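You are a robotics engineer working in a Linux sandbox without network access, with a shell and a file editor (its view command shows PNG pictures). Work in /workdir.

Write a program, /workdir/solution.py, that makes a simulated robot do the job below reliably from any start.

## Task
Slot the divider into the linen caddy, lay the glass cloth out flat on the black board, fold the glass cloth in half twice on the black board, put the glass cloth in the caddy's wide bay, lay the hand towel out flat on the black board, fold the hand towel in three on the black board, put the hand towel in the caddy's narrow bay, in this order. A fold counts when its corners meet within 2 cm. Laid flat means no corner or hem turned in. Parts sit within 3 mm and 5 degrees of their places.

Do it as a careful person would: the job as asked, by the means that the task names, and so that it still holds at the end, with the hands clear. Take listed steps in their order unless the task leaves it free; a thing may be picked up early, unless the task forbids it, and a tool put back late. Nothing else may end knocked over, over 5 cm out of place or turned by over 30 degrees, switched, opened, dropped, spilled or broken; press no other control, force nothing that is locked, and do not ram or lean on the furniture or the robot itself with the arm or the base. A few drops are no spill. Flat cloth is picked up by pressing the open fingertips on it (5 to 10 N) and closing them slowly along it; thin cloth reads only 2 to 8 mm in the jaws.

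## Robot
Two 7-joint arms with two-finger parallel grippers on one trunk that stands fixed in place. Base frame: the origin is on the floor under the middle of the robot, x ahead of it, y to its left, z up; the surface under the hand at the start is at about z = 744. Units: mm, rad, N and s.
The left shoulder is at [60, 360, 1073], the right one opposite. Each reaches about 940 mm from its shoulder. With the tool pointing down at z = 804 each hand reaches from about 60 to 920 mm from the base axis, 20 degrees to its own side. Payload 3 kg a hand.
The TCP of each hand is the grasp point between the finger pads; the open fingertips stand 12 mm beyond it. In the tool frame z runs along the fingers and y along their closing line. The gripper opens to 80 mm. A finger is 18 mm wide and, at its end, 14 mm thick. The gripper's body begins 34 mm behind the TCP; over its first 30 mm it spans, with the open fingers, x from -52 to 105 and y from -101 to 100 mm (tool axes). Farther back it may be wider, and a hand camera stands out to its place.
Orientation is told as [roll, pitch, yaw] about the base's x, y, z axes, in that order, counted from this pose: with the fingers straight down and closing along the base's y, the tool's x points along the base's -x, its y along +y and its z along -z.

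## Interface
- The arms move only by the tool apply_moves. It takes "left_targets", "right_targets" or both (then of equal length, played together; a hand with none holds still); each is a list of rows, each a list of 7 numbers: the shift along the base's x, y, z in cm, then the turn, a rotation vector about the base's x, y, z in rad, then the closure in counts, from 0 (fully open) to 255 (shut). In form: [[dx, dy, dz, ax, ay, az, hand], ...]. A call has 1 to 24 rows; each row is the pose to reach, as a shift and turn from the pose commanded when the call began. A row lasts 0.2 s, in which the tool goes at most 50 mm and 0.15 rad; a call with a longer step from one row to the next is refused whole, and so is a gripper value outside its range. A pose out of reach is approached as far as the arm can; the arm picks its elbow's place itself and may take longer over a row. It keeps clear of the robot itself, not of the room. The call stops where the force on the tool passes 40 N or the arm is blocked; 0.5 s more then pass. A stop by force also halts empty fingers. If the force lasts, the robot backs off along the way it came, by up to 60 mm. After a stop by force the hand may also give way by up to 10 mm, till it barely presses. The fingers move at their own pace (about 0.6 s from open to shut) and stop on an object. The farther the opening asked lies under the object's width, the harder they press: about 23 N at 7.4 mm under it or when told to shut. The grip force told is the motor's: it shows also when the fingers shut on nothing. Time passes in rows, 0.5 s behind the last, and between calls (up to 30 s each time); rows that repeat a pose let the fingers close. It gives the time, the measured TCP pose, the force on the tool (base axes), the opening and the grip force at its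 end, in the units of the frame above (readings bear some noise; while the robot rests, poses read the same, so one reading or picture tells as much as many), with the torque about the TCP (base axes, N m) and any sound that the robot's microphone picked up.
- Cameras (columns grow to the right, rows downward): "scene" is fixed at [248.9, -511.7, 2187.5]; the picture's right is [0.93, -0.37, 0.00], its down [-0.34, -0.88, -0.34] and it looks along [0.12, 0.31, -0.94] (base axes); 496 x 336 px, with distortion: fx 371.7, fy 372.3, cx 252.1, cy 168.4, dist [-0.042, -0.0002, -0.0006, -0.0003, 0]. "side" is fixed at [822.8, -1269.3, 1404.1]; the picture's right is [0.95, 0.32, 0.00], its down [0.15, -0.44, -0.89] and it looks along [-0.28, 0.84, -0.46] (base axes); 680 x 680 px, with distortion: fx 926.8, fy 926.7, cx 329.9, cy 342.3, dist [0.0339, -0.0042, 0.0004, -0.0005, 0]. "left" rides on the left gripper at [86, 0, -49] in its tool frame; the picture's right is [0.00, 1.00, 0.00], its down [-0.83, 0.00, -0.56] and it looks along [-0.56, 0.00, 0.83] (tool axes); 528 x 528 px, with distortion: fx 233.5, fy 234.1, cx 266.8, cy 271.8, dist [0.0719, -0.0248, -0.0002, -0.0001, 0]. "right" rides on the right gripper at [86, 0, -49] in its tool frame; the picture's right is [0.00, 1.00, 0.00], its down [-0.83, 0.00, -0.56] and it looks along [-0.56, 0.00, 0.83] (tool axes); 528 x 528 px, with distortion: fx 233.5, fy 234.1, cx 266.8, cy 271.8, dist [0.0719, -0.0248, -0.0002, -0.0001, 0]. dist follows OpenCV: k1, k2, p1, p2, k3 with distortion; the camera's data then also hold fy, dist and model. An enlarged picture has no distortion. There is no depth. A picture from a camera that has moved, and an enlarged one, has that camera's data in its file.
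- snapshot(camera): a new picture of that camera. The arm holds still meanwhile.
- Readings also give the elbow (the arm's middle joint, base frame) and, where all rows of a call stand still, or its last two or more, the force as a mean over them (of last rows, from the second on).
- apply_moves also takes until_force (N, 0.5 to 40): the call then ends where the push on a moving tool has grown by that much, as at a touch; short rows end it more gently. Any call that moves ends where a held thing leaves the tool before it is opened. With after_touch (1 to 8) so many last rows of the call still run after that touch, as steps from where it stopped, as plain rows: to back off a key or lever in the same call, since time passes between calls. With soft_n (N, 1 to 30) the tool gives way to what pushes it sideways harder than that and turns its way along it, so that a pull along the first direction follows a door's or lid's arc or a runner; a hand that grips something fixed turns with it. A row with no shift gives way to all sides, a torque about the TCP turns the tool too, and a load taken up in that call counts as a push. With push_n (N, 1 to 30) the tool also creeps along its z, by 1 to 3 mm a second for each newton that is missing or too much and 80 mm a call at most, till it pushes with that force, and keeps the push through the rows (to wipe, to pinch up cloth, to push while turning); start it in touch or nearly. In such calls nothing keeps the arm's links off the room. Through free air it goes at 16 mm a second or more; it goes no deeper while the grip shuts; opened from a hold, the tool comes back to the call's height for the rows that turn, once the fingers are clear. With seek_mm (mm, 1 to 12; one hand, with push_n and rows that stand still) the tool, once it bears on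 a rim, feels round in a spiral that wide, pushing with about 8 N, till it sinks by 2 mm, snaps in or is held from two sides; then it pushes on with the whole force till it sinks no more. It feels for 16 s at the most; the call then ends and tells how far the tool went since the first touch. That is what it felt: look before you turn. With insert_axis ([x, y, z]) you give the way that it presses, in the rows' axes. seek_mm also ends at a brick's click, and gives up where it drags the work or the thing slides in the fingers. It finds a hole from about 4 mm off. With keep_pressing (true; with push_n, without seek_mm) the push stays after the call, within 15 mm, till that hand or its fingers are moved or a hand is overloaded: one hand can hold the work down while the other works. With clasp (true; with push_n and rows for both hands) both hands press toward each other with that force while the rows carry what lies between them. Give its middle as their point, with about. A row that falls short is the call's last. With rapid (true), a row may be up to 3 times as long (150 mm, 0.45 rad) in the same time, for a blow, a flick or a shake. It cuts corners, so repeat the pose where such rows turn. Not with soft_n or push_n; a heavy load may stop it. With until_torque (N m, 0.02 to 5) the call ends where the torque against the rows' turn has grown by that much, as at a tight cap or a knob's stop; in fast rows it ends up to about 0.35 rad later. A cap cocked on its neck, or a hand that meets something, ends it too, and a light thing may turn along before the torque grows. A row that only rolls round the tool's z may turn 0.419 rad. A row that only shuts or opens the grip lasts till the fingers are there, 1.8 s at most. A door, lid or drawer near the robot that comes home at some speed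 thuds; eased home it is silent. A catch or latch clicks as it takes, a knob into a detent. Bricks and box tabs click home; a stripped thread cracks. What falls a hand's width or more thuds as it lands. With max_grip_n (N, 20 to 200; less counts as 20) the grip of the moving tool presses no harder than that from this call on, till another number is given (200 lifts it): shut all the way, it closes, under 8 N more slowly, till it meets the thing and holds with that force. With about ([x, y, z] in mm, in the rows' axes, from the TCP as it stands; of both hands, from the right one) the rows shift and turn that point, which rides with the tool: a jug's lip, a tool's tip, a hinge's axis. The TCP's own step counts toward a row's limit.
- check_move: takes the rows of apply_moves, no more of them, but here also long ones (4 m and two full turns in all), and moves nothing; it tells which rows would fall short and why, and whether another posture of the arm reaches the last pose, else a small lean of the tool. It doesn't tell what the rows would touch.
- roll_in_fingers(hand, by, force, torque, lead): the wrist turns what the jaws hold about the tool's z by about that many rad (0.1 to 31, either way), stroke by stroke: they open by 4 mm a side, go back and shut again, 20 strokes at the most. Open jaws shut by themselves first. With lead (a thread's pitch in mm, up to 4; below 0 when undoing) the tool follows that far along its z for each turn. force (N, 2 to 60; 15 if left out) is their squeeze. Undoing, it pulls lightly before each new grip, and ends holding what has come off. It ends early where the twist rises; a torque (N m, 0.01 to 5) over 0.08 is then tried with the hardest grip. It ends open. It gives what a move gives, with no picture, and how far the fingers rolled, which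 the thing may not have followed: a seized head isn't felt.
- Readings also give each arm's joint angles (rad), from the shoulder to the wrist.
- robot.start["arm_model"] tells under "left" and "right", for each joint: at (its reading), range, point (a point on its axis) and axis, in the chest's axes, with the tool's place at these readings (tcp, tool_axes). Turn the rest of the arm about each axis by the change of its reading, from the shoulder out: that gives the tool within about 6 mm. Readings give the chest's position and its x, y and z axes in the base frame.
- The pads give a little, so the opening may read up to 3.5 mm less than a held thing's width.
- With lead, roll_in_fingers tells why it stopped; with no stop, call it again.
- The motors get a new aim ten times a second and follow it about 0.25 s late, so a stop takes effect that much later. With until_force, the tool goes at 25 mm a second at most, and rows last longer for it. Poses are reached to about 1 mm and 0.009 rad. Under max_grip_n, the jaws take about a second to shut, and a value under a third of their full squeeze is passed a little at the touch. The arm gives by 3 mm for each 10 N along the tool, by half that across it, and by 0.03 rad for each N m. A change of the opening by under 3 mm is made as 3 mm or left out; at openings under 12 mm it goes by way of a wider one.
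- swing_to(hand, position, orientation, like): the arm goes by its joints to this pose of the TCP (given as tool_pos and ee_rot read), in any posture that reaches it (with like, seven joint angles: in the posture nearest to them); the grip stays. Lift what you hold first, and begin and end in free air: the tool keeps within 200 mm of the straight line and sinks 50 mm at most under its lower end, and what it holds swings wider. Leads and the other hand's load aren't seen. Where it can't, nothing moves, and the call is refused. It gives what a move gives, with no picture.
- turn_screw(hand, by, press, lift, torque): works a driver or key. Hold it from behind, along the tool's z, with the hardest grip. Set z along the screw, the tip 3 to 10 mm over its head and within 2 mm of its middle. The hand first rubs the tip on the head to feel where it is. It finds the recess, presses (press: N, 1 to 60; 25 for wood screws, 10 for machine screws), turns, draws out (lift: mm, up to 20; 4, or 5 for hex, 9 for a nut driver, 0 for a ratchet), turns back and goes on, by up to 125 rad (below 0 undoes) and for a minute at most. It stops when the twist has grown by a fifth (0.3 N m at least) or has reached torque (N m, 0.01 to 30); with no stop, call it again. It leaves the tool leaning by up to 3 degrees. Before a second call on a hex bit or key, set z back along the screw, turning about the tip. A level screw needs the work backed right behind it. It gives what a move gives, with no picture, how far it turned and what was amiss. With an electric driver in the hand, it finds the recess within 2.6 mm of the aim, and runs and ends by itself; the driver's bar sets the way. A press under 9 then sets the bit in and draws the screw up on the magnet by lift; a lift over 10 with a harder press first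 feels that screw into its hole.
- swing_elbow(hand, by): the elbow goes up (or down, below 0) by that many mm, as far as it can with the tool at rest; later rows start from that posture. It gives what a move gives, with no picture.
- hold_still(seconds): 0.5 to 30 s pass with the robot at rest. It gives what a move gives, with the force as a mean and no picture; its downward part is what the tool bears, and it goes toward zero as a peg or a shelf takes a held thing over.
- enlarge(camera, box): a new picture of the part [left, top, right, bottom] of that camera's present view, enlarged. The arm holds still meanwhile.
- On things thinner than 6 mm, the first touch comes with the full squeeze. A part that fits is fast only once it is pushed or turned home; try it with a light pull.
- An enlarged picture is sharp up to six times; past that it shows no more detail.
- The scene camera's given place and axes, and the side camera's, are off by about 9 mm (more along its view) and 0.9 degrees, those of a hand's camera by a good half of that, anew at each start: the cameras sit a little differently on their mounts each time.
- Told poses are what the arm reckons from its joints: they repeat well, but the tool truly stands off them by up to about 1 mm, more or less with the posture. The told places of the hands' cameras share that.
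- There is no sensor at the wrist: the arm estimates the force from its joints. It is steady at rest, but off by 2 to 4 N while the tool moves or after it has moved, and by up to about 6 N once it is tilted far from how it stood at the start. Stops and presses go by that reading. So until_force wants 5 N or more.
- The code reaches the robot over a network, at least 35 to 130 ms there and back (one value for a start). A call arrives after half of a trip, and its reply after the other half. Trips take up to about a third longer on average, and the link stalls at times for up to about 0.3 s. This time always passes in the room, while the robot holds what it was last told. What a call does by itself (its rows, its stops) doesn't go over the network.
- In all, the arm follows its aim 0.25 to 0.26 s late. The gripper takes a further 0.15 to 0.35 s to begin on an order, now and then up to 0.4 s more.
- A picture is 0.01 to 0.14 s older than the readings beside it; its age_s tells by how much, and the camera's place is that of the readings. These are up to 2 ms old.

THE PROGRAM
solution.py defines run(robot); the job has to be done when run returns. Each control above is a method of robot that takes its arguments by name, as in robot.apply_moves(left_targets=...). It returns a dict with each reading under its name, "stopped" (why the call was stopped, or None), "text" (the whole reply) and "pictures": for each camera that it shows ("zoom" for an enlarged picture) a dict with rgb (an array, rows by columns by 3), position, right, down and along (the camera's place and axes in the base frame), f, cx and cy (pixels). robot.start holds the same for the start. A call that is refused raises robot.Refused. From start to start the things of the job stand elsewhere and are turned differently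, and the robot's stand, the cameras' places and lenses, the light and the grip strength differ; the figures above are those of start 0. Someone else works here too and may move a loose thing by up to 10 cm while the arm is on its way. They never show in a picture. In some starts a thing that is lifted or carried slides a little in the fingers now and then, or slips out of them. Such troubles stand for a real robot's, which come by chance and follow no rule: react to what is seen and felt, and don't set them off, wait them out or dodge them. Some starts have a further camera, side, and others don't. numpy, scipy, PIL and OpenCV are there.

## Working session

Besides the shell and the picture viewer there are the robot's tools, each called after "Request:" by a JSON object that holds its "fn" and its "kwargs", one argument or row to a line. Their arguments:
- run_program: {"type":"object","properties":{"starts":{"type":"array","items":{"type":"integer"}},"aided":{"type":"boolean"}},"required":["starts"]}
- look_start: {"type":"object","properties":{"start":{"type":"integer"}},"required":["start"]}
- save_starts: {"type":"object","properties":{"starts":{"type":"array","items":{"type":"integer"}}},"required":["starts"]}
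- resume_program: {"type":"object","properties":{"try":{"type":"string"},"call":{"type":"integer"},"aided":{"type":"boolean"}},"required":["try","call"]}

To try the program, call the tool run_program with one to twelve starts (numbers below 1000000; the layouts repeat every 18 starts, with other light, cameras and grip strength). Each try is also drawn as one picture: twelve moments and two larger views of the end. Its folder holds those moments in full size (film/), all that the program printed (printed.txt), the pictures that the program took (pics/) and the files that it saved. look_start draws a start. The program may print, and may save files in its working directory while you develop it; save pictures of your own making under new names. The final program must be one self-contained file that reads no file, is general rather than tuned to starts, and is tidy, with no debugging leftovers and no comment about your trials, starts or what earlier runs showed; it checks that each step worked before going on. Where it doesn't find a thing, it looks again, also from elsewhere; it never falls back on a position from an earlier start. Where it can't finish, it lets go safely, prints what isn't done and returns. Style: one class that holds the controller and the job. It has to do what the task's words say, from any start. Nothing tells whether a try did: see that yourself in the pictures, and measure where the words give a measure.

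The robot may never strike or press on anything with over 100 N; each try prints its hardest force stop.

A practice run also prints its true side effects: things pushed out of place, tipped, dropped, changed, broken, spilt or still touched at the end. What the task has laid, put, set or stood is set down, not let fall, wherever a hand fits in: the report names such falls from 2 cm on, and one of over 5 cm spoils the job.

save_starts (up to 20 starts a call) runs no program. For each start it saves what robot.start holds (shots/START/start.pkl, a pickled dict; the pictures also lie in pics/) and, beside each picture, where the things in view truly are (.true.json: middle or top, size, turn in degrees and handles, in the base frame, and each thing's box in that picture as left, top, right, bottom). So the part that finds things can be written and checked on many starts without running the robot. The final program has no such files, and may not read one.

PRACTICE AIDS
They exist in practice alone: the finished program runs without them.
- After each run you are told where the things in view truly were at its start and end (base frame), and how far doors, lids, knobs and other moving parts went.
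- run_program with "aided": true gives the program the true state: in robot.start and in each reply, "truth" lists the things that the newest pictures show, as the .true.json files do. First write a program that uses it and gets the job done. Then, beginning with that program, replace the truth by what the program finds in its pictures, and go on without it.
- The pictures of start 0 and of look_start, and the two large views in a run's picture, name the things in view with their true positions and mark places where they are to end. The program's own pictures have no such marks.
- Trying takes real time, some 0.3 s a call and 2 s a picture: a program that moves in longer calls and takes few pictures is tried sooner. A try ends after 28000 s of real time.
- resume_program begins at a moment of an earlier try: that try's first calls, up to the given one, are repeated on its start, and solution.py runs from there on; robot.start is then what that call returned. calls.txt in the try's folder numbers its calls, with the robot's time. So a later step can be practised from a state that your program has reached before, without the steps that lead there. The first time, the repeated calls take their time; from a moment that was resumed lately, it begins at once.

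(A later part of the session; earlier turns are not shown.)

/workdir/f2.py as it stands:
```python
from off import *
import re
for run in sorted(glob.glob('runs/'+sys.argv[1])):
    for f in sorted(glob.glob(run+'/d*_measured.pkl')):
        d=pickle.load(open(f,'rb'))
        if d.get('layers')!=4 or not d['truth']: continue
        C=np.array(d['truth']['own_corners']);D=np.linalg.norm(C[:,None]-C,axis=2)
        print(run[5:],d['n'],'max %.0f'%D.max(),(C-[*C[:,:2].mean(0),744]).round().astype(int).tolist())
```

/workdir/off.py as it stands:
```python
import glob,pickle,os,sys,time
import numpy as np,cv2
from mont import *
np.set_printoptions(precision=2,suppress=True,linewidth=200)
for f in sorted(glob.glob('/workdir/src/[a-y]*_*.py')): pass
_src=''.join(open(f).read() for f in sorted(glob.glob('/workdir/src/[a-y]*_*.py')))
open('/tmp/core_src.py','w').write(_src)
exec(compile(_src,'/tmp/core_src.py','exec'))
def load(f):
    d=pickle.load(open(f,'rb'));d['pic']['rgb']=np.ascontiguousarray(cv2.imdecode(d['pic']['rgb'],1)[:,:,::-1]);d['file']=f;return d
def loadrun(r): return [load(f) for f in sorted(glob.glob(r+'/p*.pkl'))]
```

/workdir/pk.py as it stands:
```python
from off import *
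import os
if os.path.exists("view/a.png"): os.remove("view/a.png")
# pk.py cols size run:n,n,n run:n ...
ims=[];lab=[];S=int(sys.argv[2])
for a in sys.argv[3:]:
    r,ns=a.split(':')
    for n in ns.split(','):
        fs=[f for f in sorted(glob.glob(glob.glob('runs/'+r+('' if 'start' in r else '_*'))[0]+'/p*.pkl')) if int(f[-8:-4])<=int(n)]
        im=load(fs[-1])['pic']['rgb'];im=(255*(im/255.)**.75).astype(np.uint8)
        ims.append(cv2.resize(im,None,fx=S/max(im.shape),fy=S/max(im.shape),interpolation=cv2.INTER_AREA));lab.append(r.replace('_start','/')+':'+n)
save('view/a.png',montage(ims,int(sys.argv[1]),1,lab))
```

Request:
{"fn": "run_program", "kwargs": {
  "starts": [54,55,57,58,59,60,62,64,65,68,69,70],
  "aided": true
}}

```text
start 54: the program ran to its end; ended at 476 s after 289 calls; force stops 0; side effects: none; picture: runs/091_start54/film.png
truly, at the start (base frame, mm): divider middle [645.0, -396.0, 766.0], turned 7.0 degrees; glass cloth middle [469.0, 423.0, 774.0], its own corners [[475.0, 414.0, 741.0], [467.0, 313.0, 750.0], [530.0, 410.0, 741.0], [394.0, 489.0, 741.0]], 13% lying open; black board top [525.0, 28.0, 744.0], turned -90.0 degrees; caddy's wide bay top [430.0, -486.0, 746.0], turned -90.0 degrees; hand towel middle [700.0, 366.0, 762.0], its own corners [[729.0, 361.0, 743.0], [747.0, 269.0, 770.0], [781.0, 346.0, 762.0], [716.0, 499.0, 747.0]], 31% lying open; caddy's narrow bay top [430.0, -301.0, 746.0], turned -90.0 degrees; linen caddy middle [430.0, -405.0, 767.0], turned -90.0 degrees
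truly, at the end (base frame, mm): divider middle [429.0, -381.0, 772.0], turned -90.0 degrees; glass cloth middle [475.0, -481.0, 756.0], its own corners [[573.0, -461.0, 767.0], [571.0, -421.0, 768.0], [572.0, -432.0, 758.0], [563.0, -402.0, 747.0]], 23% lying open; black board top [525.0, 28.0, 744.0], turned -90.0 degrees; caddy's wide bay top [428.0, -485.0, 746.0], turned -90.0 degrees; hand towel middle [700.0, 366.0, 762.0], its own corners [[729.0, 361.0, 743.0], [747.0, 269.0, 770.0], [781.0, 346.0, 762.0], [716.0, 499.0, 747.0]], 31% lying open; caddy's narrow bay top [428.0, -300.0, 746.0], turned -90.0 degrees; linen caddy middle [428.0, -404.0, 767.0], turned -90.0 degrees
Stopped because the glass cloth has been tried 2 times. Not done: lay the glass cloth out flat; fold the glass cloth in half twice; put the glass cloth in the wide bay; lay the hand towel out flat; fold the hand towel in three; put the hand towel in the narrow bay.

start 55: the program ran to its end; ended at 602 s after 321 calls; force stops 2, the hardest at 40 N; side effects: none; picture: runs/091_start55/film.png
truly, at the start (base frame, mm): divider middle [820.0, -448.0, 766.0], turned -4.0 degrees; glass cloth middle [584.0, 359.0, 769.0], its own corners [[599.0, 345.0, 741.0], [591.0, 248.0, 748.0], [627.0, 354.0, 741.0], [517.0, 498.0, 741.0]], 17% lying open; black board top [675.0, -22.0, 744.0], turned -90.0 degrees; caddy's wide bay top [580.0, -536.0, 746.0], turned -90.0 degrees; hand towel middle [802.0, 305.0, 761.0], its own corners [[829.0, 296.0, 743.0], [851.0, 204.0, 771.0], [877.0, 267.0, 758.0], [822.0, 449.0, 749.0]], 32% lying open; caddy's narrow bay top [580.0, -351.0, 746.0], turned -90.0 degrees; linen caddy middle [580.0, -455.0, 767.0], turned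 -90.0 degrees
truly, at the end (base frame, mm): divider middle [583.0, -432.0, 772.0], turned -90.0 degrees; glass cloth middle [627.0, 75.0, 751.0], its own corners [[561.0, 326.0, 747.0], [587.0, 177.0, 745.0], [754.0, -167.0, 763.0], [669.0, 65.0, 745.0]], 43% lying open; black board top [675.0, -22.0, 744.0], turned -90.0 degrees; caddy's wide bay top [582.0, -536.0, 746.0], turned -90.0 degrees; hand towel middle [823.0, 304.0, 758.0], its own corners [[844.0, 298.0, 743.0], [907.0, 215.0, 766.0], [922.0, 289.0, 753.0], [795.0, 455.0, 749.0]], 35% lying open; caddy's narrow bay top [582.0, -351.0, 746.0], turned -90.0 degrees; linen caddy middle [582.0, -455.0, 767.0], turned -90.0 degrees
Stopped because the glass cloth has been tried 2 times. Not done: lay the glass cloth out flat; fold the glass cloth in half twice; put the glass cloth in the wide bay; lay the hand towel out flat; fold the hand towel in three; put the hand towel in the narrow bay.

start 57: the program ran to its end; ended at 655 s after 361 calls; force stops 0; side effects: none; picture: runs/091_start57/film.png
truly, at the start (base frame, mm): divider middle [766.0, -662.0, 766.0], turned 17.0 degrees; glass cloth middle [536.0, 72.0, 767.0], its own corners [[537.0, 55.0, 741.0], [525.0, -35.0, 741.0], [593.0, 70.0, 741.0], [522.0, 232.0, 741.0]], 22% lying open; black board top [625.0, -272.0, 744.0], turned -90.0 degrees; caddy's wide bay top [530.0, -786.0, 746.0], turned -90.0 degrees; hand towel middle [787.0, 94.0, 760.0], its own corners [[818.0, 95.0, 743.0], [868.0, 21.0, 772.0], [872.0, 62.0, 761.0], [744.0, 236.0, 749.0]], 31% lying open; caddy's narrow bay top [530.0, -601.0, 746.0], turned -90.0 degrees; linen caddy middle [530.0, -705.0, 767.0], turned -90.0 degrees
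truly, at the end (base frame, mm): divider middle [531.0, -683.0, 772.0], turned 90.0 degrees; glass cloth middle [556.0, -267.0, 746.0], its own corners [[400.0, -168.0, 757.0], [525.0, -447.0, 760.0], [521.0, -451.0, 745.0], [409.0, -158.0, 745.0]], 50% lying open; black board top [625.0, -272.0, 744.0], turned -90.0 degrees; caddy's wide bay top [531.0, -786.0, 746.0], turned -90.0 degrees; hand towel middle [787.0, 94.0, 760.0], its own corners [[818.0, 95.0, 743.0], [868.0, 21.0, 772.0], [872.0, 62.0, 761.0], [744.0, 236.0, 749.0]], 31% lying open; caddy's narrow bay top [531.0, -601.0, 746.0], turned -90.0 degrees; linen caddy middle [531.0, -705.0, 767.0], turned -90.0 degrees
Stopped because the glass cloth has been tried 2 times. Not done: fold the glass cloth in half twice; put the glass cloth in the wide bay; lay the hand towel out flat; fold the hand towel in three; put the hand towel in the narrow bay.

start 58: the program ran to its end; ended at 452 s after 278 calls; force stops 2, the hardest at 43 N; side effects: none; picture: runs/091_start58/film.png
truly, at the start (base frame, mm): divider middle [677.0, -632.0, 766.0], turned -24.0 degrees; glass cloth middle [413.0, 121.0, 767.0], its own corners [[418.0, 93.0, 745.0], [396.0, 17.0, 745.0], [463.0, 130.0, 741.0], [436.0, 281.0, 741.0]], 20% lying open; black board top [525.0, -222.0, 744.0], turned -90.0 degrees; caddy's wide bay top [430.0, -736.0, 746.0], turned -90.0 degrees; hand towel middle [635.0, 142.0, 761.0], its own corners [[659.0, 127.0, 743.0], [646.0, 34.0, 772.0], [691.0, 70.0, 756.0], [705.0, 257.0, 749.0]], 30% lying open; caddy's narrow bay top [430.0, -551.0, 746.0], turned -90.0 degrees
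truly, at the end (base frame, mm): divider middle [431.0, -632.0, 772.0], turned -90.0 degrees; glass cloth middle [443.0, -739.0, 752.0], its own corners [[538.0, -653.0, 758.0], [515.0, -687.0, 747.0], [528.0, -653.0, 749.0], [546.0, -655.0, 754.0]], 26% lying open; black board top [525.0, -222.0, 744.0], turned -90.0 degrees; caddy's wide bay top [430.0, -736.0, 746.0], turned -90.0 degrees; hand towel middle [635.0, 142.0, 761.0], its own corners [[659.0, 127.0, 743.0], [646.0, 34.0, 772.0], [691.0, 70.0, 756.0], [705.0, 257.0, 749.0]], 30% lying open; caddy's narrow bay top [430.0, -551.0, 746.0], turned -90.0 degrees; linen caddy middle [430.0, -655.0, 767.0], turned -90.0 degrees
Stopped because the glass cloth has been tried 2 times. Not done: lay the glass cloth out flat; fold the glass cloth in half twice; put the glass cloth in the wide bay; lay the hand towel out flat; fold the hand towel in three; put the hand towel in the narrow bay.

start 59: the program ran to its end; ended at 460 s after 294 calls; force stops 0; side effects: none; picture: runs/091_start59/film.png
truly, at the start (base frame, mm): divider middle [681.0, -437.0, 766.0], turned 3.0 degrees; glass cloth middle [505.0, 351.0, 768.0], its own corners [[517.0, 324.0, 745.0], [472.0, 247.0, 745.0], [569.0, 341.0, 741.0], [565.0, 497.0, 743.0]], 15% lying open; black board top [575.0, -22.0, 744.0], turned -90.0 degrees; caddy's wide bay top [480.0, -536.0, 746.0], turned -90.0 degrees; hand towel middle [737.0, 348.0, 757.0], its own corners [[763.0, 327.0, 743.0], [731.0, 230.0, 763.0], [806.0, 263.0, 750.0], [816.0, 477.0, 748.0]], 37% lying open; caddy's narrow bay top [480.0, -351.0, 746.0], turned -90.0 degrees; linen caddy middle [480.0, -455.0, 767.0], turned -90.0 degrees
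truly, at the end (base frame, mm): divider middle [478.0, -433.0, 772.0], turned -90.0 degrees; glass cloth middle [451.0, -527.0, 763.0], its own corners [[578.0, -501.0, 747.0], [529.0, -481.0, 747.0], [409.0, -393.0, 791.0], [377.0, -632.0, 769.0]], 23% lying open; black board top [575.0, -22.0, 744.0], turned -90.0 degrees; caddy's wide bay top [477.0, -537.0, 746.0], turned -90.0 degrees; hand towel middle [737.0, 348.0, 757.0], its own corners [[763.0, 327.0, 743.0], [731.0, 230.0, 763.0], [806.0, 263.0, 750.0], [816.0, 477.0, 748.0]], 37% lying open; caddy's narrow bay top [477.0, -352.0, 746.0], turned -90.0 degrees; linen caddy middle [477.0, -456.0, 767.0], turned -90.0 degrees
Stopped because the glass cloth has been tried 2 times. Not done: lay the glass cloth out flat; fold the glass cloth in half twice; put the glass cloth in the wide bay; lay the hand towel out flat; fold the hand towel in three; put the hand towel in the narrow bay.

start 60: the program ran to its end; ended at 676 s after 404 calls; force stops 5, the hardest at 40 N; side effects: none; picture: runs/091_start60/film.png
truly, at the start (base frame, mm): divider middle [829.0, -372.0, 766.0], turned 25.0 degrees; glass cloth middle [477.0, 387.0, 768.0], its own corners [[490.0, 366.0, 741.0], [478.0, 276.0, 747.0], [532.0, 379.0, 741.0], [437.0, 478.0, 778.0]], 15% lying open; black board top [625.0, 28.0, 744.0], turned -90.0 degrees; caddy's wide bay top [530.0, -486.0, 746.0], turned -90.0 degrees; hand towel middle [790.0, 422.0, 760.0], its own corners [[817.0, 403.0, 743.0], [775.0, 311.0, 765.0], [831.0, 356.0, 760.0], [867.0, 541.0, 749.0]], 31% lying open; caddy's narrow bay top [530.0, -301.0, 746.0], turned -90.0 degrees; linen caddy middle [530.0, -405.0, 767.0], turned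 -90.0 degrees
truly, at the end (base frame, mm): divider middle [531.0, -383.0, 772.0], turned -90.0 degrees; glass cloth middle [619.0, 51.0, 755.0], its own corners [[482.0, 243.0, 745.0], [505.0, 124.0, 745.0], [779.0, -29.0, 745.0], [708.0, 39.0, 774.0]], 34% lying open; black board top [625.0, 28.0, 744.0], turned -90.0 degrees; caddy's wide bay top [530.0, -487.0, 746.0], turned -90.0 degrees; hand towel middle [790.0, 422.0, 760.0], its own corners [[817.0, 403.0, 743.0], [775.0, 311.0, 765.0], [831.0, 356.0, 760.0], [867.0, 541.0, 749.0]], 31% lying open; caddy's narrow bay top [530.0, -302.0, 746.0], turned -90.0 degrees; linen caddy middle [530.0, -406.0, 767.0], turned -90.0 degrees
Stopped because the glass cloth has been tried 2 times. Not done: lay the glass cloth out flat; fold the glass cloth in half twice; put the glass cloth in the wide bay; lay the hand towel out flat; fold the hand towel in three; put the hand towel in the narrow bay.

start 62: the program ran to its end; ended at 384 s after 245 calls; force stops 0; side effects: none; picture: runs/091_start62/film.png
truly, at the start (base frame, mm): divider middle [725.0, -734.0, 766.0], turned -3.0 degrees; glass cloth middle [487.0, 71.0, 767.0], its own corners [[503.0, 39.0, 741.0], [466.0, -34.0, 741.0], [548.0, 44.0, 741.0], [466.0, 146.0, 741.0]], 13% lying open; black board top [575.0, -322.0, 744.0], turned -90.0 degrees; caddy's wide bay top [480.0, -836.0, 746.0], turned -90.0 degrees; hand towel middle [747.0, 57.0, 762.0], its own corners [[773.0, 48.0, 743.0], [792.0, -41.0, 771.0], [820.0, 15.0, 763.0], [746.0, 189.0, 745.0]], 27% lying open; caddy's narrow bay top [480.0, -651.0, 746.0], turned -90.0 degrees; linen caddy middle [480.0, -755.0, 767.0], turned -90.0 degrees
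truly, at the end (base frame, mm): divider middle [482.0, -732.0, 772.0], turned -90.0 degrees; glass cloth middle [442.0, -844.0, 754.0], its own corners [[392.0, -760.0, 760.0], [358.0, -801.0, 747.0], [342.0, -774.0, 749.0], [342.0, -780.0, 749.0]], 24% lying open; black board top [575.0, -322.0, 744.0], turned -90.0 degrees; caddy's wide bay top [482.0, -836.0, 746.0], turned -90.0 degrees; hand towel middle [747.0, 57.0, 762.0], its own corners [[773.0, 48.0, 743.0], [792.0, -41.0, 771.0], [820.0, 15.0, 763.0], [746.0, 189.0, 745.0]], 27% lying open; caddy's narrow bay top [482.0, -651.0, 746.0], turned -90.0 degrees; linen caddy middle [482.0, -755.0, 767.0], turned -90.0 degrees
Stopped because the glass cloth has been tried 2 times. Not done: lay the glass cloth out flat; fold the glass cloth in half twice; put the glass cloth in the wide bay; lay the hand towel out flat; fold the hand towel in three; put the hand towel in the narrow bay.

start 64: the program ran to its end; ended at 645 s after 382 calls; force stops 4, the hardest at 40 N; side effects: none; picture: runs/091_start64/film.png
truly, at the start (base frame, mm): divider middle [689.0, -471.0, 766.0], turned 0.0 degrees; glass cloth middle [434.0, 329.0, 771.0], its own corners [[458.0, 302.0, 741.0], [445.0, 220.0, 763.0], [493.0, 317.0, 741.0], [393.0, 435.0, 741.0]], 13% lying open; black board top [525.0, -72.0, 744.0], turned -90.0 degrees; caddy's wide bay top [430.0, -586.0, 746.0], turned -90.0 degrees; hand towel middle [696.0, 296.0, 757.0], its own corners [[728.0, 293.0, 743.0], [760.0, 194.0, 759.0], [804.0, 276.0, 756.0], [662.0, 448.0, 748.0]], 36% lying open; caddy's narrow bay top [430.0, -401.0, 746.0], turned -90.0 degrees; linen caddy middle [430.0, -505.0, 767.0], turned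 -90.0 degrees
truly, at the end (base frame, mm): divider middle [430.0, -480.0, 772.0], turned -90.0 degrees; glass cloth middle [521.0, -84.0, 746.0], its own corners [[326.0, -259.0, 752.0], [293.0, 44.0, 745.0], [722.0, 89.0, 751.0], [735.0, -210.0, 745.0]], 98% lying open; black board top [525.0, -72.0, 744.0], turned -90.0 degrees; caddy's wide bay top [429.0, -584.0, 746.0], turned -90.0 degrees; hand towel middle [696.0, 296.0, 757.0], its own corners [[728.0, 293.0, 743.0], [760.0, 194.0, 759.0], [804.0, 276.0, 756.0], [662.0, 448.0, 748.0]], 36% lying open; caddy's narrow bay top [430.0, -399.0, 746.0], turned -90.0 degrees; linen caddy middle [429.0, -503.0, 767.0], turned -90.0 degrees
Stopped because the glass cloth has been tried 2 times. Not done: lay the glass cloth out flat; fold the glass cloth in half twice; put the glass cloth in the wide bay; lay the hand towel out flat; fold the hand towel in three; put the hand towel in the narrow bay.

start 65: the program ran to its end; ended at 748 s after 408 calls; force stops 8, the hardest at 40 N; side effects: none; picture: runs/091_start65/film.png
truly, at the start (base frame, mm): divider middle [748.0, -721.0, 766.0], turned 17.0 degrees; glass cloth middle [508.0, 114.0, 769.0], its own corners [[512.0, 101.0, 741.0], [471.0, 10.0, 741.0], [546.0, 84.0, 741.0], [510.0, 274.0, 741.0]], 17% lying open; black board top [625.0, -272.0, 744.0], turned -90.0 degrees; caddy's wide bay top [530.0, -786.0, 746.0], turned -90.0 degrees; hand towel middle [790.0, 130.0, 760.0], its own corners [[820.0, 116.0, 743.0], [784.0, 12.0, 748.0], [844.0, 64.0, 765.0], [846.0, 263.0, 749.0]], 33% lying open; caddy's narrow bay top [530.0, -601.0, 746.0], turned -90.0 degrees; linen caddy middle [530.0, -705.0, 767.0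], turned -90.0 degrees
truly, at the end (base frame, mm): divider middle [521.0, -680.0, 772.0], turned 91.0 degrees; glass cloth middle [671.0, -169.0, 750.0], its own corners [[868.0, -355.0, 745.0], [610.0, -289.0, 754.0], [587.0, 90.0, 747.0], [562.0, -182.0, 745.0]], 46% lying open; black board top [625.0, -272.0, 744.0], turned -90.0 degrees; caddy's wide bay top [521.0, -784.0, 746.0], turned -90.0 degrees; hand towel middle [790.0, 130.0, 760.0], its own corners [[820.0, 116.0, 743.0], [785.0, 12.0, 749.0], [844.0, 64.0, 765.0], [846.0, 263.0, 749.0]], 33% lying open; caddy's narrow bay top [520.0, -599.0, 746.0], turned -90.0 degrees; linen caddy middle [521.0, -703.0, 767.0], turned -90.0 degrees
Stopped because the glass cloth has been tried 2 times. Not done: lay the glass cloth out flat; fold the glass cloth in half twice; put the glass cloth in the wide bay; lay the hand towel out flat; fold the hand towel in three; put the hand towel in the narrow bay.

start 68: the program ran to its end; ended at 442 s after 251 calls; force stops 4, the hardest at 50 N; side effects: none; picture: runs/091_start68/film.png
truly, at the start (base frame, mm): divider middle [633.0, -755.0, 766.0], turned -12.0 degrees; glass cloth middle [349.0, 2.0, 770.0], its own corners [[364.0, -18.0, 741.0], [325.0, -104.0, 746.0], [396.0, -36.0, 748.0], [324.0, 135.0, 741.0]], 14% lying open; black board top [525.0, -372.0, 744.0], turned -90.0 degrees; caddy's wide bay top [430.0, -886.0, 746.0], turned -90.0 degrees; hand towel middle [681.0, 52.0, 761.0], its own corners [[706.0, 40.0, 743.0], [715.0, -52.0, 774.0], [757.0, 6.0, 755.0], [732.0, 156.0, 743.0]], 29% lying open; caddy's narrow bay top [430.0, -701.0, 746.0], turned -90.0 degrees; linen caddy middle [430.0, -805.0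, 767.0], turned -90.0 degrees
truly, at the end (base frame, mm): divider middle [429.0, -782.0, 772.0], turned 90.0 degrees; glass cloth middle [492.0, -352.0, 746.0], its own corners [[301.0, -537.0, 750.0], [258.0, -230.0, 741.0], [682.0, -166.0, 745.0], [728.0, -474.0, 748.0]], 100% lying open; black board top [525.0, -372.0, 744.0], turned -90.0 degrees; caddy's wide bay top [428.0, -886.0, 746.0], turned -90.0 degrees; hand towel middle [680.0, 52.0, 761.0], its own corners [[706.0, 40.0, 743.0], [713.0, -55.0, 771.0], [758.0, 5.0, 756.0], [732.0, 156.0, 743.0]], 30% lying open; caddy's narrow bay top [429.0, -701.0, 746.0], turned -90.0 degrees; linen caddy middle [429.0, -805.0, 767.0], turned -90.0 degrees
Stopped because the glass cloth has been tried 2 times. Not done: fold the glass cloth in half twice; put the glass cloth in the wide bay; lay the hand towel out flat; fold the hand towel in three; put the hand towel in the narrow bay.

start 69: the program ran to its end; ended at 684 s after 412 calls; force stops 0; side effects: none; picture: runs/091_start69/film.png
truly, at the start (base frame, mm): divider middle [805.0, -633.0, 766.0], turned -20.0 degrees; glass cloth middle [531.0, 175.0, 768.0], its own corners [[546.0, 149.0, 741.0], [544.0, 69.0, 761.0], [598.0, 175.0, 741.0], [450.0, 274.0, 741.0]], 14% lying open; black board top [625.0, -222.0, 744.0], turned -90.0 degrees; caddy's wide bay top [530.0, -736.0, 746.0], turned -90.0 degrees; hand towel middle [808.0, 131.0, 761.0], its own corners [[830.0, 114.0, 743.0], [801.0, 19.0, 768.0], [858.0, 46.0, 752.0], [887.0, 229.0, 749.0]], 30% lying open; caddy's narrow bay top [530.0, -551.0, 746.0], turned -90.0 degrees; linen caddy middle [530.0, -655.0, 767.0], turned -90.0 degrees
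truly, at the end (base frame, mm): divider middle [531.0, -631.0, 772.0], turned -90.0 degrees; glass cloth middle [491.0, -744.0, 752.0], its own corners [[392.0, -671.0, 755.0], [415.0, -727.0, 747.0], [389.0, -696.0, 747.0], [403.0, -679.0, 747.0]], 25% lying open; black board top [625.0, -222.0, 744.0], turned -90.0 degrees; caddy's wide bay top [531.0, -735.0, 746.0], turned -90.0 degrees; hand towel middle [510.0, -551.0, 755.0], its own corners [[388.0, -502.0, 770.0], [629.0, -505.0, 768.0], [637.0, -600.0, 754.0], [395.0, -598.0, 760.0]], 34% lying open; caddy's narrow bay top [531.0, -550.0, 746.0], turned -90.0 degrees; linen caddy middle [531.0, -654.0, 767.0], turned -90.0 degrees

start 70: the program ran to its end; ended at 503 s after 283 calls; force stops 2, the hardest at 62 N; side effects: none; picture: runs/091_start70/film.png
truly, at the start (base frame, mm): divider middle [708.0, -669.0, 766.0], turned -3.0 degrees; glass cloth middle [409.0, 72.0, 764.0], its own corners [[424.0, 48.0, 741.0], [439.0, -32.0, 768.0], [468.0, 49.0, 741.0], [388.0, 166.0, 741.0]], 14% lying open; black board top [525.0, -272.0, 744.0], turned -90.0 degrees; caddy's wide bay top [430.0, -786.0, 746.0], turned -90.0 degrees; hand towel middle [669.0, 137.0, 760.0], its own corners [[690.0, 123.0, 743.0], [689.0, 28.0, 772.0], [748.0, 72.0, 748.0], [715.0, 274.0, 749.0]], 32% lying open; caddy's narrow bay top [430.0, -601.0, 746.0], turned -90.0 degrees; linen caddy middle [430.0, -705.0, 767.0], turned -90.0 degrees
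truly, at the end (base frame, mm): divider middle [431.0, -681.0, 772.0], turned -90.0 degrees; glass cloth middle [497.0, -241.0, 747.0], its own corners [[682.0, -219.0, 752.0], [434.0, -88.0, 745.0], [411.0, -82.0, 749.0], [684.0, -237.0, 745.0]], 50% lying open; black board top [525.0, -272.0, 744.0], turned -90.0 degrees; caddy's wide bay top [430.0, -785.0, 746.0], turned -90.0 degrees; hand towel middle [669.0, 137.0, 760.0], its own corners [[690.0, 123.0, 743.0], [689.0, 28.0, 772.0], [748.0, 72.0, 748.0], [715.0, 274.0, 749.0]], 32% lying open; caddy's narrow bay top [430.0, -600.0, 746.0], turned -90.0 degrees; linen caddy middle [430.0, -704.0, 767.0], turned -90.0 degrees
Stopped because the glass cloth has been tried 2 times. Not done: fold the glass cloth in half twice; put the glass cloth in the wide bay; lay the hand towel out flat; fold the hand towel in three; put the hand towel in the narrow bay.
```

```bash
cd /workdir; python3 sm.py '091*'; python3 f2.py '091*'
```

```text
runs/091_start54 !slip 
  @55 0.13 P[La z9 w4.8] 
  @67 0.38 P[La z2 w4.0 Ra z2 w2.8] laid477 
  @85 0.45 P[La z1 w4.8 Re z3 w8.4] laid427 
  @105 0.68 P[Le z2 w2.0] 
  @119 0.48 P[La z1 w3.4 Re z1 w1.9] laid477 
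  @135 0.5 P[La z1 w3.0 Re z3 w2.2] laid427 
  @156 0.87 (6,-21,-66,-13,60,8,48,94) P[Le z5 w3.1 Re z3 w2.5] laid309 
  @173 0.97 (-4,-2,7,7,-11,5,5,-26) FOLD1 P[Le z3 w2.2 Re z1 w2.3] 
  @198 M [[715,-141,763],[727,158,761],[742,163,747],[718,-144,754]]0.51 F2? slid 
  @206 M [[696,-7,763],[478,199,761],[484,214,747],[700,-8,754]]0.5 F2? P[Le z7 w5.8 Re z6 w1.9] 
  @239 M [[549,207,745],[523,210,768],[530,216,751],[502,218,745]]0.27 P[Re z4 w7.0] DBG stowed {over: 22.29, size: [222.7, 161.1], was: [210.7, 153.4], area: 0.92} [[573, -461, 767], [571, -421, 768], [572, -432, 758], [563, -402, 747 TROUBLE the glass cloth doesnt lie folded in its bay TROUBLE the glass cloth would not lie flat END 476|1731
runs/091_start55 
  @47 0.17 P[Le z2 w2.0] 
  @61 0.6 P[La z2 w2.2 Re z2 w0.0] MISS 
  @74 0.59 P[La z2 w2.5 Re z2 w2.2] laid477 
  @93 0.57 P[Le z2 w2.2] 
  @110 0.39 !force P[La z3 w3.9 Ra z1 w2.8] laid477 
  @127 0.58 P[Ra z1 w2.5] 
  @140 0.46 !force P[La z3 w3.4 Ra z1 w2.8] laid477 
  @158 0.57 P[Ra z0 w2.8] 
  @171 0.5 P[La z0 w3.4 Ra z0 w2.8] laid477 TROUBLE the glass cloth would not lie flat 
  @193 0.57 P[La z0 w3.4] 
  @206 0.4 P[La z0 w3.4 Ra z0 w2.8] laid477 
  @222 0.53 P[Ra z1 w2.5] 
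  @235 0.46 P[La z0 w4.2 Ra z0 w2.8] laid477 
  @252 0.56 P[La z1 w3.6] 
  @264 0.42 P[La z1 w3.6 Ra z1 w2.8] laid477 
  @281 0.55 P[La z0 w5.6] 
  @293 0.4 P[La z1 w3.4 Ra z0 w3.4] laid477 
  @308 0.54 P[Ra z0 w2.5] TROUBLE the glass cloth would not lie flat END 602|2164
runs/091_start57 
  @45 0.22 P[Re z2 w1.4] 
  @60 0.58 P[Le z2 w0.0 Ra z0 w3.0] MISS 
  @74 0.59 P[Le z2 w2.5 Ra z2 w3.9] laid477 
  @89 0.58 P[Re z2 w0.7] 
  @103 0.48 P[La z6 w1.8 Ra z2 w3.9] laid309 
  @118 0.57 P[Re z2 w2.5] 
  @132 0.26 P[Le z2 w2.3 Re z1 w1.8] laid477 
  @148 0.6 P[La z-1 w2.5 Re z2 w2.1] laid427 
  @167 0.75 P[Le z7 w3.9 Re z2 w1.8] laid309 TROUBLE the glass cloth would not lie flat 
  @186 0.91 (-13,7,14,-105,87,6,48,67) P[Le z2 w1.8 Re z2 w1.8] laid427 
  @199 0.98 (-2,-0,0,10,7,3,5,10) P[Le z1 w1.8 Re z6 w3.0] laid309 
  @214 0.98 (6,9,-30,1,-34,4,29,-24) P[Le z2 w1.8 Re z2 w1.6] laid309 
  @229 0.99 (9,6,4,2,-6,4,5,-20) FOLD1 P[Le z2 w1.8 Re z2 w1.8] 
  @255 M [[393,-96,751],[408,-395,758],[406,-399,745],[401,-86,745]]0.5 F2? slid 
  @263 M [[400,-165,752],[499,-447,759],[497,-451,745],[406,-153,745]]0.5 F2? P[Le z3 w2.1 Re z7 w1.6] 
  @282 M [[400,-149,760],[497,-436,759],[493,-440,745],[408,-139,745]]0.5 F2? P[Le z3 w2.5 Re z3 w1.8] 
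  @301 M [[395,-132,751],[507,-416,760],[502,-420,745],[406,-124,745]]0.5 F2? slid 
  @309 M [[400,-156,752],[511,-442,759],[507,-446,745],[411,-148,745]]0.51 F2? P[Le z3 w2.8 Re z3 w1.6] 
  @326 M [[397,-144,751],[517,-425,760],[513,-429,745],[408,-136,745]]0.51 F2? slid 
  @334 M [[399,-165,751],[520,-448,760],[516,-452,745],[411,-157,745]]0.51 F2? P[Le z3 w2.5 Re z3 w1.8] 
  @353 M [[396,-150,758],[520,-428,760],[515,-432,745],[405,-139,745]]0.5 F2? slid TROUBLE the glass cloth cant be taken up for its second fold END 655|2167
runs/091_start58 
  @48 0.2 P[Re z2 w2.0] 
  @61 0.5 P[La z4 w2.9 Ra z1 w2.0] laid477 
  @79 0.61 P[Re z4 w9.5] 
  @93 0.46 !force P[Le z6 w3.9 Ra z1 w2.9] laid477 
  @112 0.54 P[La z2 w2.7 Ra z2 w2.9] laid309 
  @130 0.88 (-22,-20,-45,9,7,2,12,-23) PRESS FELL SHORT 34.0 time_s: 241.3 
  @138 0.88 (-22,-19,-45,9,8,3,13,-23) P[Le z2 w2.6 Re z2 w2.5] !force laid309 
  @154 0.99 (-6,8,2,10,-0,8,10,-24) P[Le z2 w8.5 Re z2 w2.0] laid309 
  @169 1.0 (10,5,-0,11,3,3,2,-19) FOLD1 P[Le z2 w2.3 Re z2 w2.0] 
  @198 M [[648,-36,757],[716,-330,759],[723,-336,752],[650,-33,752]]0.51 F2? P[Le z6 w5.1 Re z4 w2.9] 
  @229 M [[633,-58,765],[643,-90,745],[644,-52,745],[646,-55,762]]0.26 P[Re z3 w7.8] DBG stowed {over: -16.18, size: [217.9, 155.9], was: [216.7, 157.6], area: 0.8} [[538, -653, 758], [515, -687, 747], [528, -653, 749], [546, -655, 754 TROUBLE the glass cloth doesnt lie folded in its bay TROUBLE the glass cloth would not lie flat END 452|1819
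runs/091_start59   
  @66 0.15 P[La z2 w3.7] 
  @79 0.36 P[La z2 w4.1 Re z1 w1.9] laid477 
  @98 0.53 P[La z2 w1.9 Re z2 w7.4] laid309 
  @117 0.79 P[Le z2 w1.9 Re z2 w2.2] laid427 
  @136 0.81 P[Le z2 w1.9 Ra z2 w2.6] laid427 
  @163 0.94 (-28,0,2,13,22,2,14,16) P[Le z2 w1.9 Re z5 w3.3] laid309 
  @180 0.98 (11,5,-3,-5,-5,3,6,-25) FOLD1 P[Le z6 w0.7 Re z2 w7.8] 
  @205 M [[777,117,745],[777,-193,745],[769,-191,758],[747,116,751]]0.5 F2? slid 
  @213 M [[501,169,745],[727,-39,745],[720,-39,757],[487,140,752]]0.51 F2? P[Le z3 w2.6 Re z3 w2.2] 
  @245 M [[510,174,747],[510,178,745],[537,78,745],[490,-86,749]]0.26 P[Re z3 w5.9] DBG stowed {over: -18.56, size: [213.2, 152.6], was: [200.8, 165.4], area: 0.58} [[578, -501, 747], [529, -481, 747], [409, -393, 791], [377, -632, 76 TROUBLE the glass cloth doesnt lie folded in its bay TROUBLE the glass cloth would not lie flat END 460|1766
runs/091_start60 
  @47 0.15 !force P[Ra z0 w3.0] 
  @62 0.46 !force P[Le z2 w1.8 Ra z1 w2.5] laid477 
  @80 0.6 P[Le z2 w1.8] 
  @93 0.44 P[La z1 w2.8 Re z2 w2.0] laid427 
  @111 0.78 P[Le z2 w1.8 Re z4 w1.2] laid309 
  @127 1.0 (7,-3,4,11,-8,2,7,-0) FOLD1 P[Le z1 w2.0 Re z2 w2.0] 
  @152 M [[743,149,753],[726,-154,756],[740,-160,747],[748,156,745]]0.5 F2? slid 
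  @160 M [[547,206,753],[763,-9,755],[776,-3,747],[545,214,745]]0.52 F2? P[Le z3 w9.0 Re z3 w2.5] 
  @178 M [[536,212,755],[743,-10,755],[755,-5,747],[528,217,751]]0.51 F2? P[Le z5 w2.5 Re z3 w3.0] 
  @196 M [[527,224,754],[731,-4,755],[744,2,747],[521,222,749]]0.51 F2? slid 
  @204 M [[551,213,755],[754,-17,755],[767,-11,747],[545,212,749]]0.51 F2? P[Le z3 w2.5 Re z3 w3.0] 
  @220 M [[536,218,760],[739,-10,755],[751,-5,747],[531,220,749]]0.5 F2? P[Le z3 w2.5 Re z3 w3.2] 
  @236 M [[525,221,763],[719,-10,755],[732,-4,747],[524,226,751]]0.5 F2? slid 
  @244 M [[509,185,763],[758,12,755],[769,21,747],[506,189,752]]0.51 F2? P[Le z3 w2.8 Re z2 w7.8] TROUBLE the glass cloth cant be taken up for its second fold 
  @268 0.5 P[Le z3 w2.8 Re z4 w1.8] laid309 
  @285 0.49 !force P[La z0 w3.8 Re z2 w1.8] laid309 
  @303 0.48 P[Re z2 w1.8] 
  @318 0.54 P[La z2 w2.8 Re z2 w1.8] laid477 
  @335 0.58 P[Le z3 w0.0 Ra z1 w2.5] MISS 
  @348 0.58 !force !force P[Le z3 w2.5 Ra z2 w2.5] laid309 
  @366 0.73 P[Le z4 w2.2 Re z4 w2.5] laid427 
  @379 0.73 P[Le z2 w1.8 Re z2 w0.0] MISS 
  @391 0.74 P[Re z3 w2.2] TROUBLE the glass cloth would not lie flat END 676|2237
runs/091_start62 
  @49 0.13 P[Ra z2 w4.5] 
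  @63 0.28 P[Le z2 w2.4 Ra z4 w4.2] laid477 
  @78 0.75 P[Le z1 w2.4 Re z2 w1.8] laid427 
  @92 0.98 (6,13,-3,5,-0,4,5,33) P[Le z1 w2.1 Re z8 w1.8] laid309 
  @108 0.99 (11,-1,8,6,-6,3,5,0) P[Le z1 w1.8 Re z2 w1.8] laid309 
  @124 1.0 (14,6,2,1,3,4,5,-5) FOLD1 P[Le z1 w2.4 Re z2 w1.8] 
  @152 M [[428,-167,764],[416,-457,749],[419,-468,745],[434,-164,746]]0.49 F2? slid 
  @160 M [[436,-170,764],[424,-460,749],[427,-471,745],[441,-167,746]]0.49 F2? P[Le z5 w3.5 Re z8 w3.8] 
  @190 M [[461,-201,764],[438,-228,745],[423,-196,748],[427,-224,747]]0.27 P[Re z4 w5.9] DBG stowed {over: -10.5, size: [169.3, 159.4], was: [225.1, 136.2], area: 0.4} [[392, -760, 760], [358, -801, 747], [342, -774, 749], [342, -780, 749] TROUBLE the glass cloth doesnt lie folded in its bay TROUBLE the glass cloth would not lie flat END 384|1544
runs/091_start64 
  @49 0.13 P[Le z3 w2.3] 
  @62 0.4 P[La z3 w5.3 Re z2 w2.0] laid477 
  @102 0.57 !force P[La z1 w2.0 Re z3 w0.0] MISS 
  @119 0.56 !force P[Le z2 w2.0 Ra z1 w2.0] laid427 
  @137 0.84 P[Le z2 w1.7 Ra z3 w8.2] laid309 
  @155 0.94 (-6,6,-2,-68,-26,6,39,-25) P[Le z1 w2.0 Re z2 w6.9] laid309 
  @172 0.98 (-6,1,3,-12,-3,5,11,-24) FOLD1 P[Le z1 w2.0 Re z2 w2.0] 
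  @202 M [[681,-233,755],[697,59,750],[708,72,747],[662,-192,745]]0.5 TROUBLE the glass cloth isnt folded true 
  @207 0.5 P[Le z4 w3.6 Re z2 w2.3] laid309 
  @224 0.5 P[Le z2 w2.3 Re z3 w2.3] laid309 
  @241 0.51 P[Re z3 w2.0] 
  @254 0.35 P[La z1 w2.3 Re z2 w2.3] laid477 
  @271 0.63 !force P[La z-0 w2.6 Re z2 w1.7] laid427 
  @291 0.91 (-32,0,-4,-24,4,11,39,59) P[Le z2 w2.0 Re z3 w1.7] laid309 
  @308 0.93 (-25,-0,-19,5,4,3,8,-28) P[Le z1 w7.3 Re z2 w2.3] laid309 
  @343 0.98 (-14,3,11,5,10,8,6,-23) !force P[Le z2 w2.0 Re z3 w2.0] laid309 
  @367 0.97 (-16,8,-1,-0,-2,7,5,-32) P[Le z1 w1.7 Re z2 w2.3] laid309 TROUBLE the glass cloth would not lie flat END 645|2118
runs/091_start65   
  @75 0.17 P[Re z4 w2.5] 
  @89 0.5 P[Le z6 w0.0 Ra z1 w2.5] MISS 
  @102 0.5 P[Le z3 w1.9 Ra z2 w2.8] laid477 
  @120 0.57 P[La z2 w3.1 Ra z0 w3.1] laid427 
  @137 0.6 !force P[La z1 w3.1 Ra z0 w12.1] laid427 
  @154 0.62 P[Le z4 w1.9 Ra z-0 w12.1] laid309 
  @172 0.79 P[Le z7 w2.5 Re z2 w1.9] laid427 
  @185 0.98 (6,8,-48,-11,5,1,20,44) P[Le z2 w1.9 Re z1 w2.2] laid309 
  @220 0.98 (3,5,3,-7,10,2,7,-25) FOLD1 P[Le z2 w1.9 Re z1 w1.9] 
  @245 M [[415,-91,745],[420,-405,745],[451,-402,755],[445,-101,770]]0.47 F2? P[Le z5 w1.9 Re z6 w2.8] !force TROUBLE the glass cloth has slipped or caught SPLAY 0 SPLAY 2 
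  @274 0.31 P[Re z3 w1.9] 
  @287 0.33 !force P[La z4 w5.9 Ra z0 w3.4] laid477 
  @302 0.32 P[La z5 w2.8 Re z1 w2.2] laid309 
  @319 0.4 P[Re z2 w1.9] 
  @332 0.37 !force !force P[La z3 w4.0 Ra z0 w2.5] laid477 
  @348 0.3 !force P[Ra z0 w2.8] 
  @361 0.32 P[La z1 w3.1 Ra z0 w3.1] laid477 
  @378 0.27 !force P[Ra z-0 w3.1] 
  @390 0.46 !force P[Le z2 w1.9 Ra z0 w3.4] laid477 TROUBLE the glass cloth would not lie flat END 748|2535
runs/091_start68 
  @46 0.14 P[Ra z1 w2.8] 
  @59 0.4 P[Le z2 w1.6 Ra z2 w7.8] laid477 
  @75 0.37 P[La z1 w2.2 Re z2 w2.8] laid309 
  @94 0.69 P[Re z1 w1.9] 
  @107 0.49 P[Le z4 w1.6 Ra z0 w2.5] laid477 
  @126 0.52 P[Re z5 w2.2] 
  @139 0.55 !force P[Le z2 w2.5 Ra z1 w2.8] laid477 
  @158 0.66 P[Le z2 w1.6 Re z4 w1.9] laid427 
  @174 0.99 (6,4,8,12,-4,3,5,12) !force !force P[Le z2 w2.2 Re z4 w2.5] !force laid309 TROUBLE the glass cloth would not lie flat 
  @201 1.0 (10,7,4,2,6,2,4,14) P[Le z1 w0.0 Re z3 w1.9] MISS 
  @215 0.99 (7,2,4,3,-3,2,9,9) P[Le z5 w2.2 Re z1 w1.9] laid309 
  @232 0.95 (-6,-12,-6,5,-19,3,14,-11) FOLD1 P[Le z1 w2.5 Re z3 w0.0] MISS END 442|1726
runs/091_start69 
  @47 0.14 P[Re z2 w2.2] 
  @62 0.45 P[La z17 w5.8 Ra z1 w1.9] laid477 
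  @79 0.56 P[Le z4 w0.0 Ra z1 w1.9] MISS slid 
  @100 0.57 P[Le z2 w2.6 Ra z1 w1.9] laid427 
  @119 0.88 (-32,-8,-6,8,10,2,25,213) P[Le z2 w2.2 Re z2 w2.2] laid427 
  @132 0.99 (4,11,-3,4,-8,2,8,64) P[Le z2 w1.9 Re z2 w2.2] laid309 
  @149 0.99 (4,9,6,-5,8,5,5,-30) FOLD1 P[Le z2 w2.6 Re z2 w1.9] 
  @175 M [[441,-54,755],[448,-351,757],[450,-355,745],[444,-44,745]]0.51 F2? slid 
  @185 M [[409,-202,755],[637,-396,757],[641,-397,745],[404,-193,745]]0.51 F2? P[Le z3 w12.8 Re z3 w2.6] 
  @204 M [[398,-191,760],[640,-376,757],[644,-378,745],[406,-185,745]]0.51 F2? P[Le z3 w2.6 Re z4 w2.6] 
  @235 M [[486,-230,752],[564,-253,750],[494,-235,745],[503,-229,746]]0.26 P[Re z4 w7.0] DBG stowed {over: -4.61, size: [213.3, 158.4], was: [213.5, 158. ], area: 0.89} [[392, -671, 755], [415, -727, 747], [389, -696, 747], [403, -679, 747 
  @260 0.31 P[Re z12 w0.0] MISS 
  @271 0.33 P[Re z5 w3.8] 
  @284 0.53 P[Le z5 w5.1 Ra z2 w8.0] laid404 
  @301 0.54 P[Le z4 w5.4 Re z4 w3.5] laid354 
  @317 1.0 (6,-0,6,8,-0,4,7,8) P[Le z3 w2.9 Re z3 w2.9] laid244 
  @330 1.0 (-6,8,5,-3,-6,2,4,-9) FOLD1 P[Le z3 w2.6 Re z3 w3.8] 
  @356 M [[361,-85,751],[429,-322,747],[545,-299,762],[466,-78,753]]0.67 F2? slid 
  @364 M [[397,-42,751],[410,-288,747],[529,-293,760],[505,-58,753]]0.67 F2? P[Le z3 w4.5 Re z3 w2.6] 
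  @391 M [[605,-26,764],[628,-271,763],[528,-290,763],[522,-55,770]]0.35 P[Re z10 w12.2] DBG stowed {over: -2.41, size: [247.7, 121.5], was: [260.9, 114.4], area: 0.95} [[388, -502, 770], [629, -505, 768], [637, -600, 754], [395, -598, 760 END 684|2578
runs/091_start70 
  @49 0.14 P[Ra z0 w5.1] 
  @64 0.36 P[Le z2 w0.0 Ra z0 w9.7] MISS 
  @77 0.36 !force P[Le z2 w2.4 Ra z1 w10.1] laid477 
  @94 0.44 P[Re z2 w1.8] 
  @108 0.45 P[La z3 w5.5 Re z2 w2.2] laid477 
  @125 0.55 P[La z1 w3.5 Re z2 w1.8] laid309 
  @145 0.71 P[Le z2 w1.8 Re z2 w1.8] laid309 
  @163 0.91 (5,-4,-28,-12,-5,8,23,-14) PRESS FELL SHORT 34.0 time_s: 303.6 
  @169 0.91 (4,-4,-28,-13,-5,8,23,-14) P[Le z3 w2.4 Re z2 w2.0] !force laid309 TROUBLE the glass cloth would not lie flat 
  @191 0.94 (13,5,-30,-0,12,5,18,-4) P[Le z2 w1.8 Re z2 w1.8] laid309 
  @206 1.0 (9,5,6,4,-7,4,3,-5) FOLD1 P[Le z2 w1.8 Re z2 w1.8] 
  @232 M [[695,-380,759],[626,-95,747],[634,-80,745],[690,-386,745]]0.5 F2? slid 
  @242 M [[707,-243,755],[447,-101,747],[441,-86,745],[708,-253,745]]0.51 F2? P[Le z3 w2.0 Re z4 w2.0] 
  @263 M [[694,-220,752],[438,-94,745],[421,-87,745],[698,-237,745]]0.51 F2? P[Le z3 w2.0 Re z3 w2.9] 
  @282 M [[682,-219,752],[434,-88,745],[411,-82,749],[684,-237,745]]0.5 TROUBLE the glass cloth isnt folded true END 503|1760
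091_start54 239 max 48 [[23, -6, 1], [-3, -3, 24], [4, 3, 7], [-24, 5, 1]]
091_start58 229 max 39 [[-8, 6, 21], [2, -26, 1], [2, 12, 1], [4, 9, 18]]
091_start59 245 max 265 [[-2, 88, 3], [-2, 92, 1], [25, -8, 1], [-22, -172, 5]]
091_start62 190 max 44 [[24, 11, 20], [1, -16, 1], [-14, 16, 4], [-10, -12, 3]]
091_start69 235 max 81 [[-26, 7, 8], [52, -16, 6], [-18, 2, 1], [-9, 8, 2]]
```

```bash
cd /workdir && cat me.py; python3 pk.py 6 330 091_start54:206,239 091_start58:198,229 091_start59:213,245 091_start62:160,190 091_start69:204,235 091_start57:263 091_start60:160 091_start64:202 091_start65:245 091_start70:242,282 091_start57:353 091_start60:244
```

```text
from off import *
# me.py cols size runglob [tag]: the picture before each dbg tag, with true corners
ims=[];lab=[];S=int(sys.argv[2]);tags=(sys.argv[4] if len(sys.argv)>4 else 'measured').split(',')
if os.path.exists("view/a.png"): os.remove("view/a.png")
for run in sorted(glob.glob('runs/'+sys.argv[3])):
    last=None
    for f in sorted(sum((glob.glob(run+'/d*_%s.pkl'%t) for t in tags),[])):
        d=pickle.load(open(f,'rb'))
        if len(sys.argv)>5 and not eval(sys.argv[5],dict(d,name=d['truth']['name'],last=last,np=np)): last=d;continue
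        last=d
        p=load([g for g in sorted(glob.glob(run+'/p*.pkl')) if int(g[-8:-4])<=d['n']][-1]);v=View(p['pic'],p['extra']['mount'].get(p['cam']))
        im=p['pic']['rgb'];k=S/max(im.shape);im=cv2.resize(im,None,fx=k,fy=k,interpolation=cv2.INTER_AREA)
        for c in np.array(d['truth']['own_corners']): cv2.circle(im,tuple((v.pixels(c[:2],c[2])*k).round().astype(int).tolist()),2,(0,255,0),-1)
        ims.append(im);lab.append('%s:%d'%(run.split('start')[-1],d['n']))
save('view/a.png',montage(ims,int(sys.argv[1]),1,lab));print(len(ims))
```

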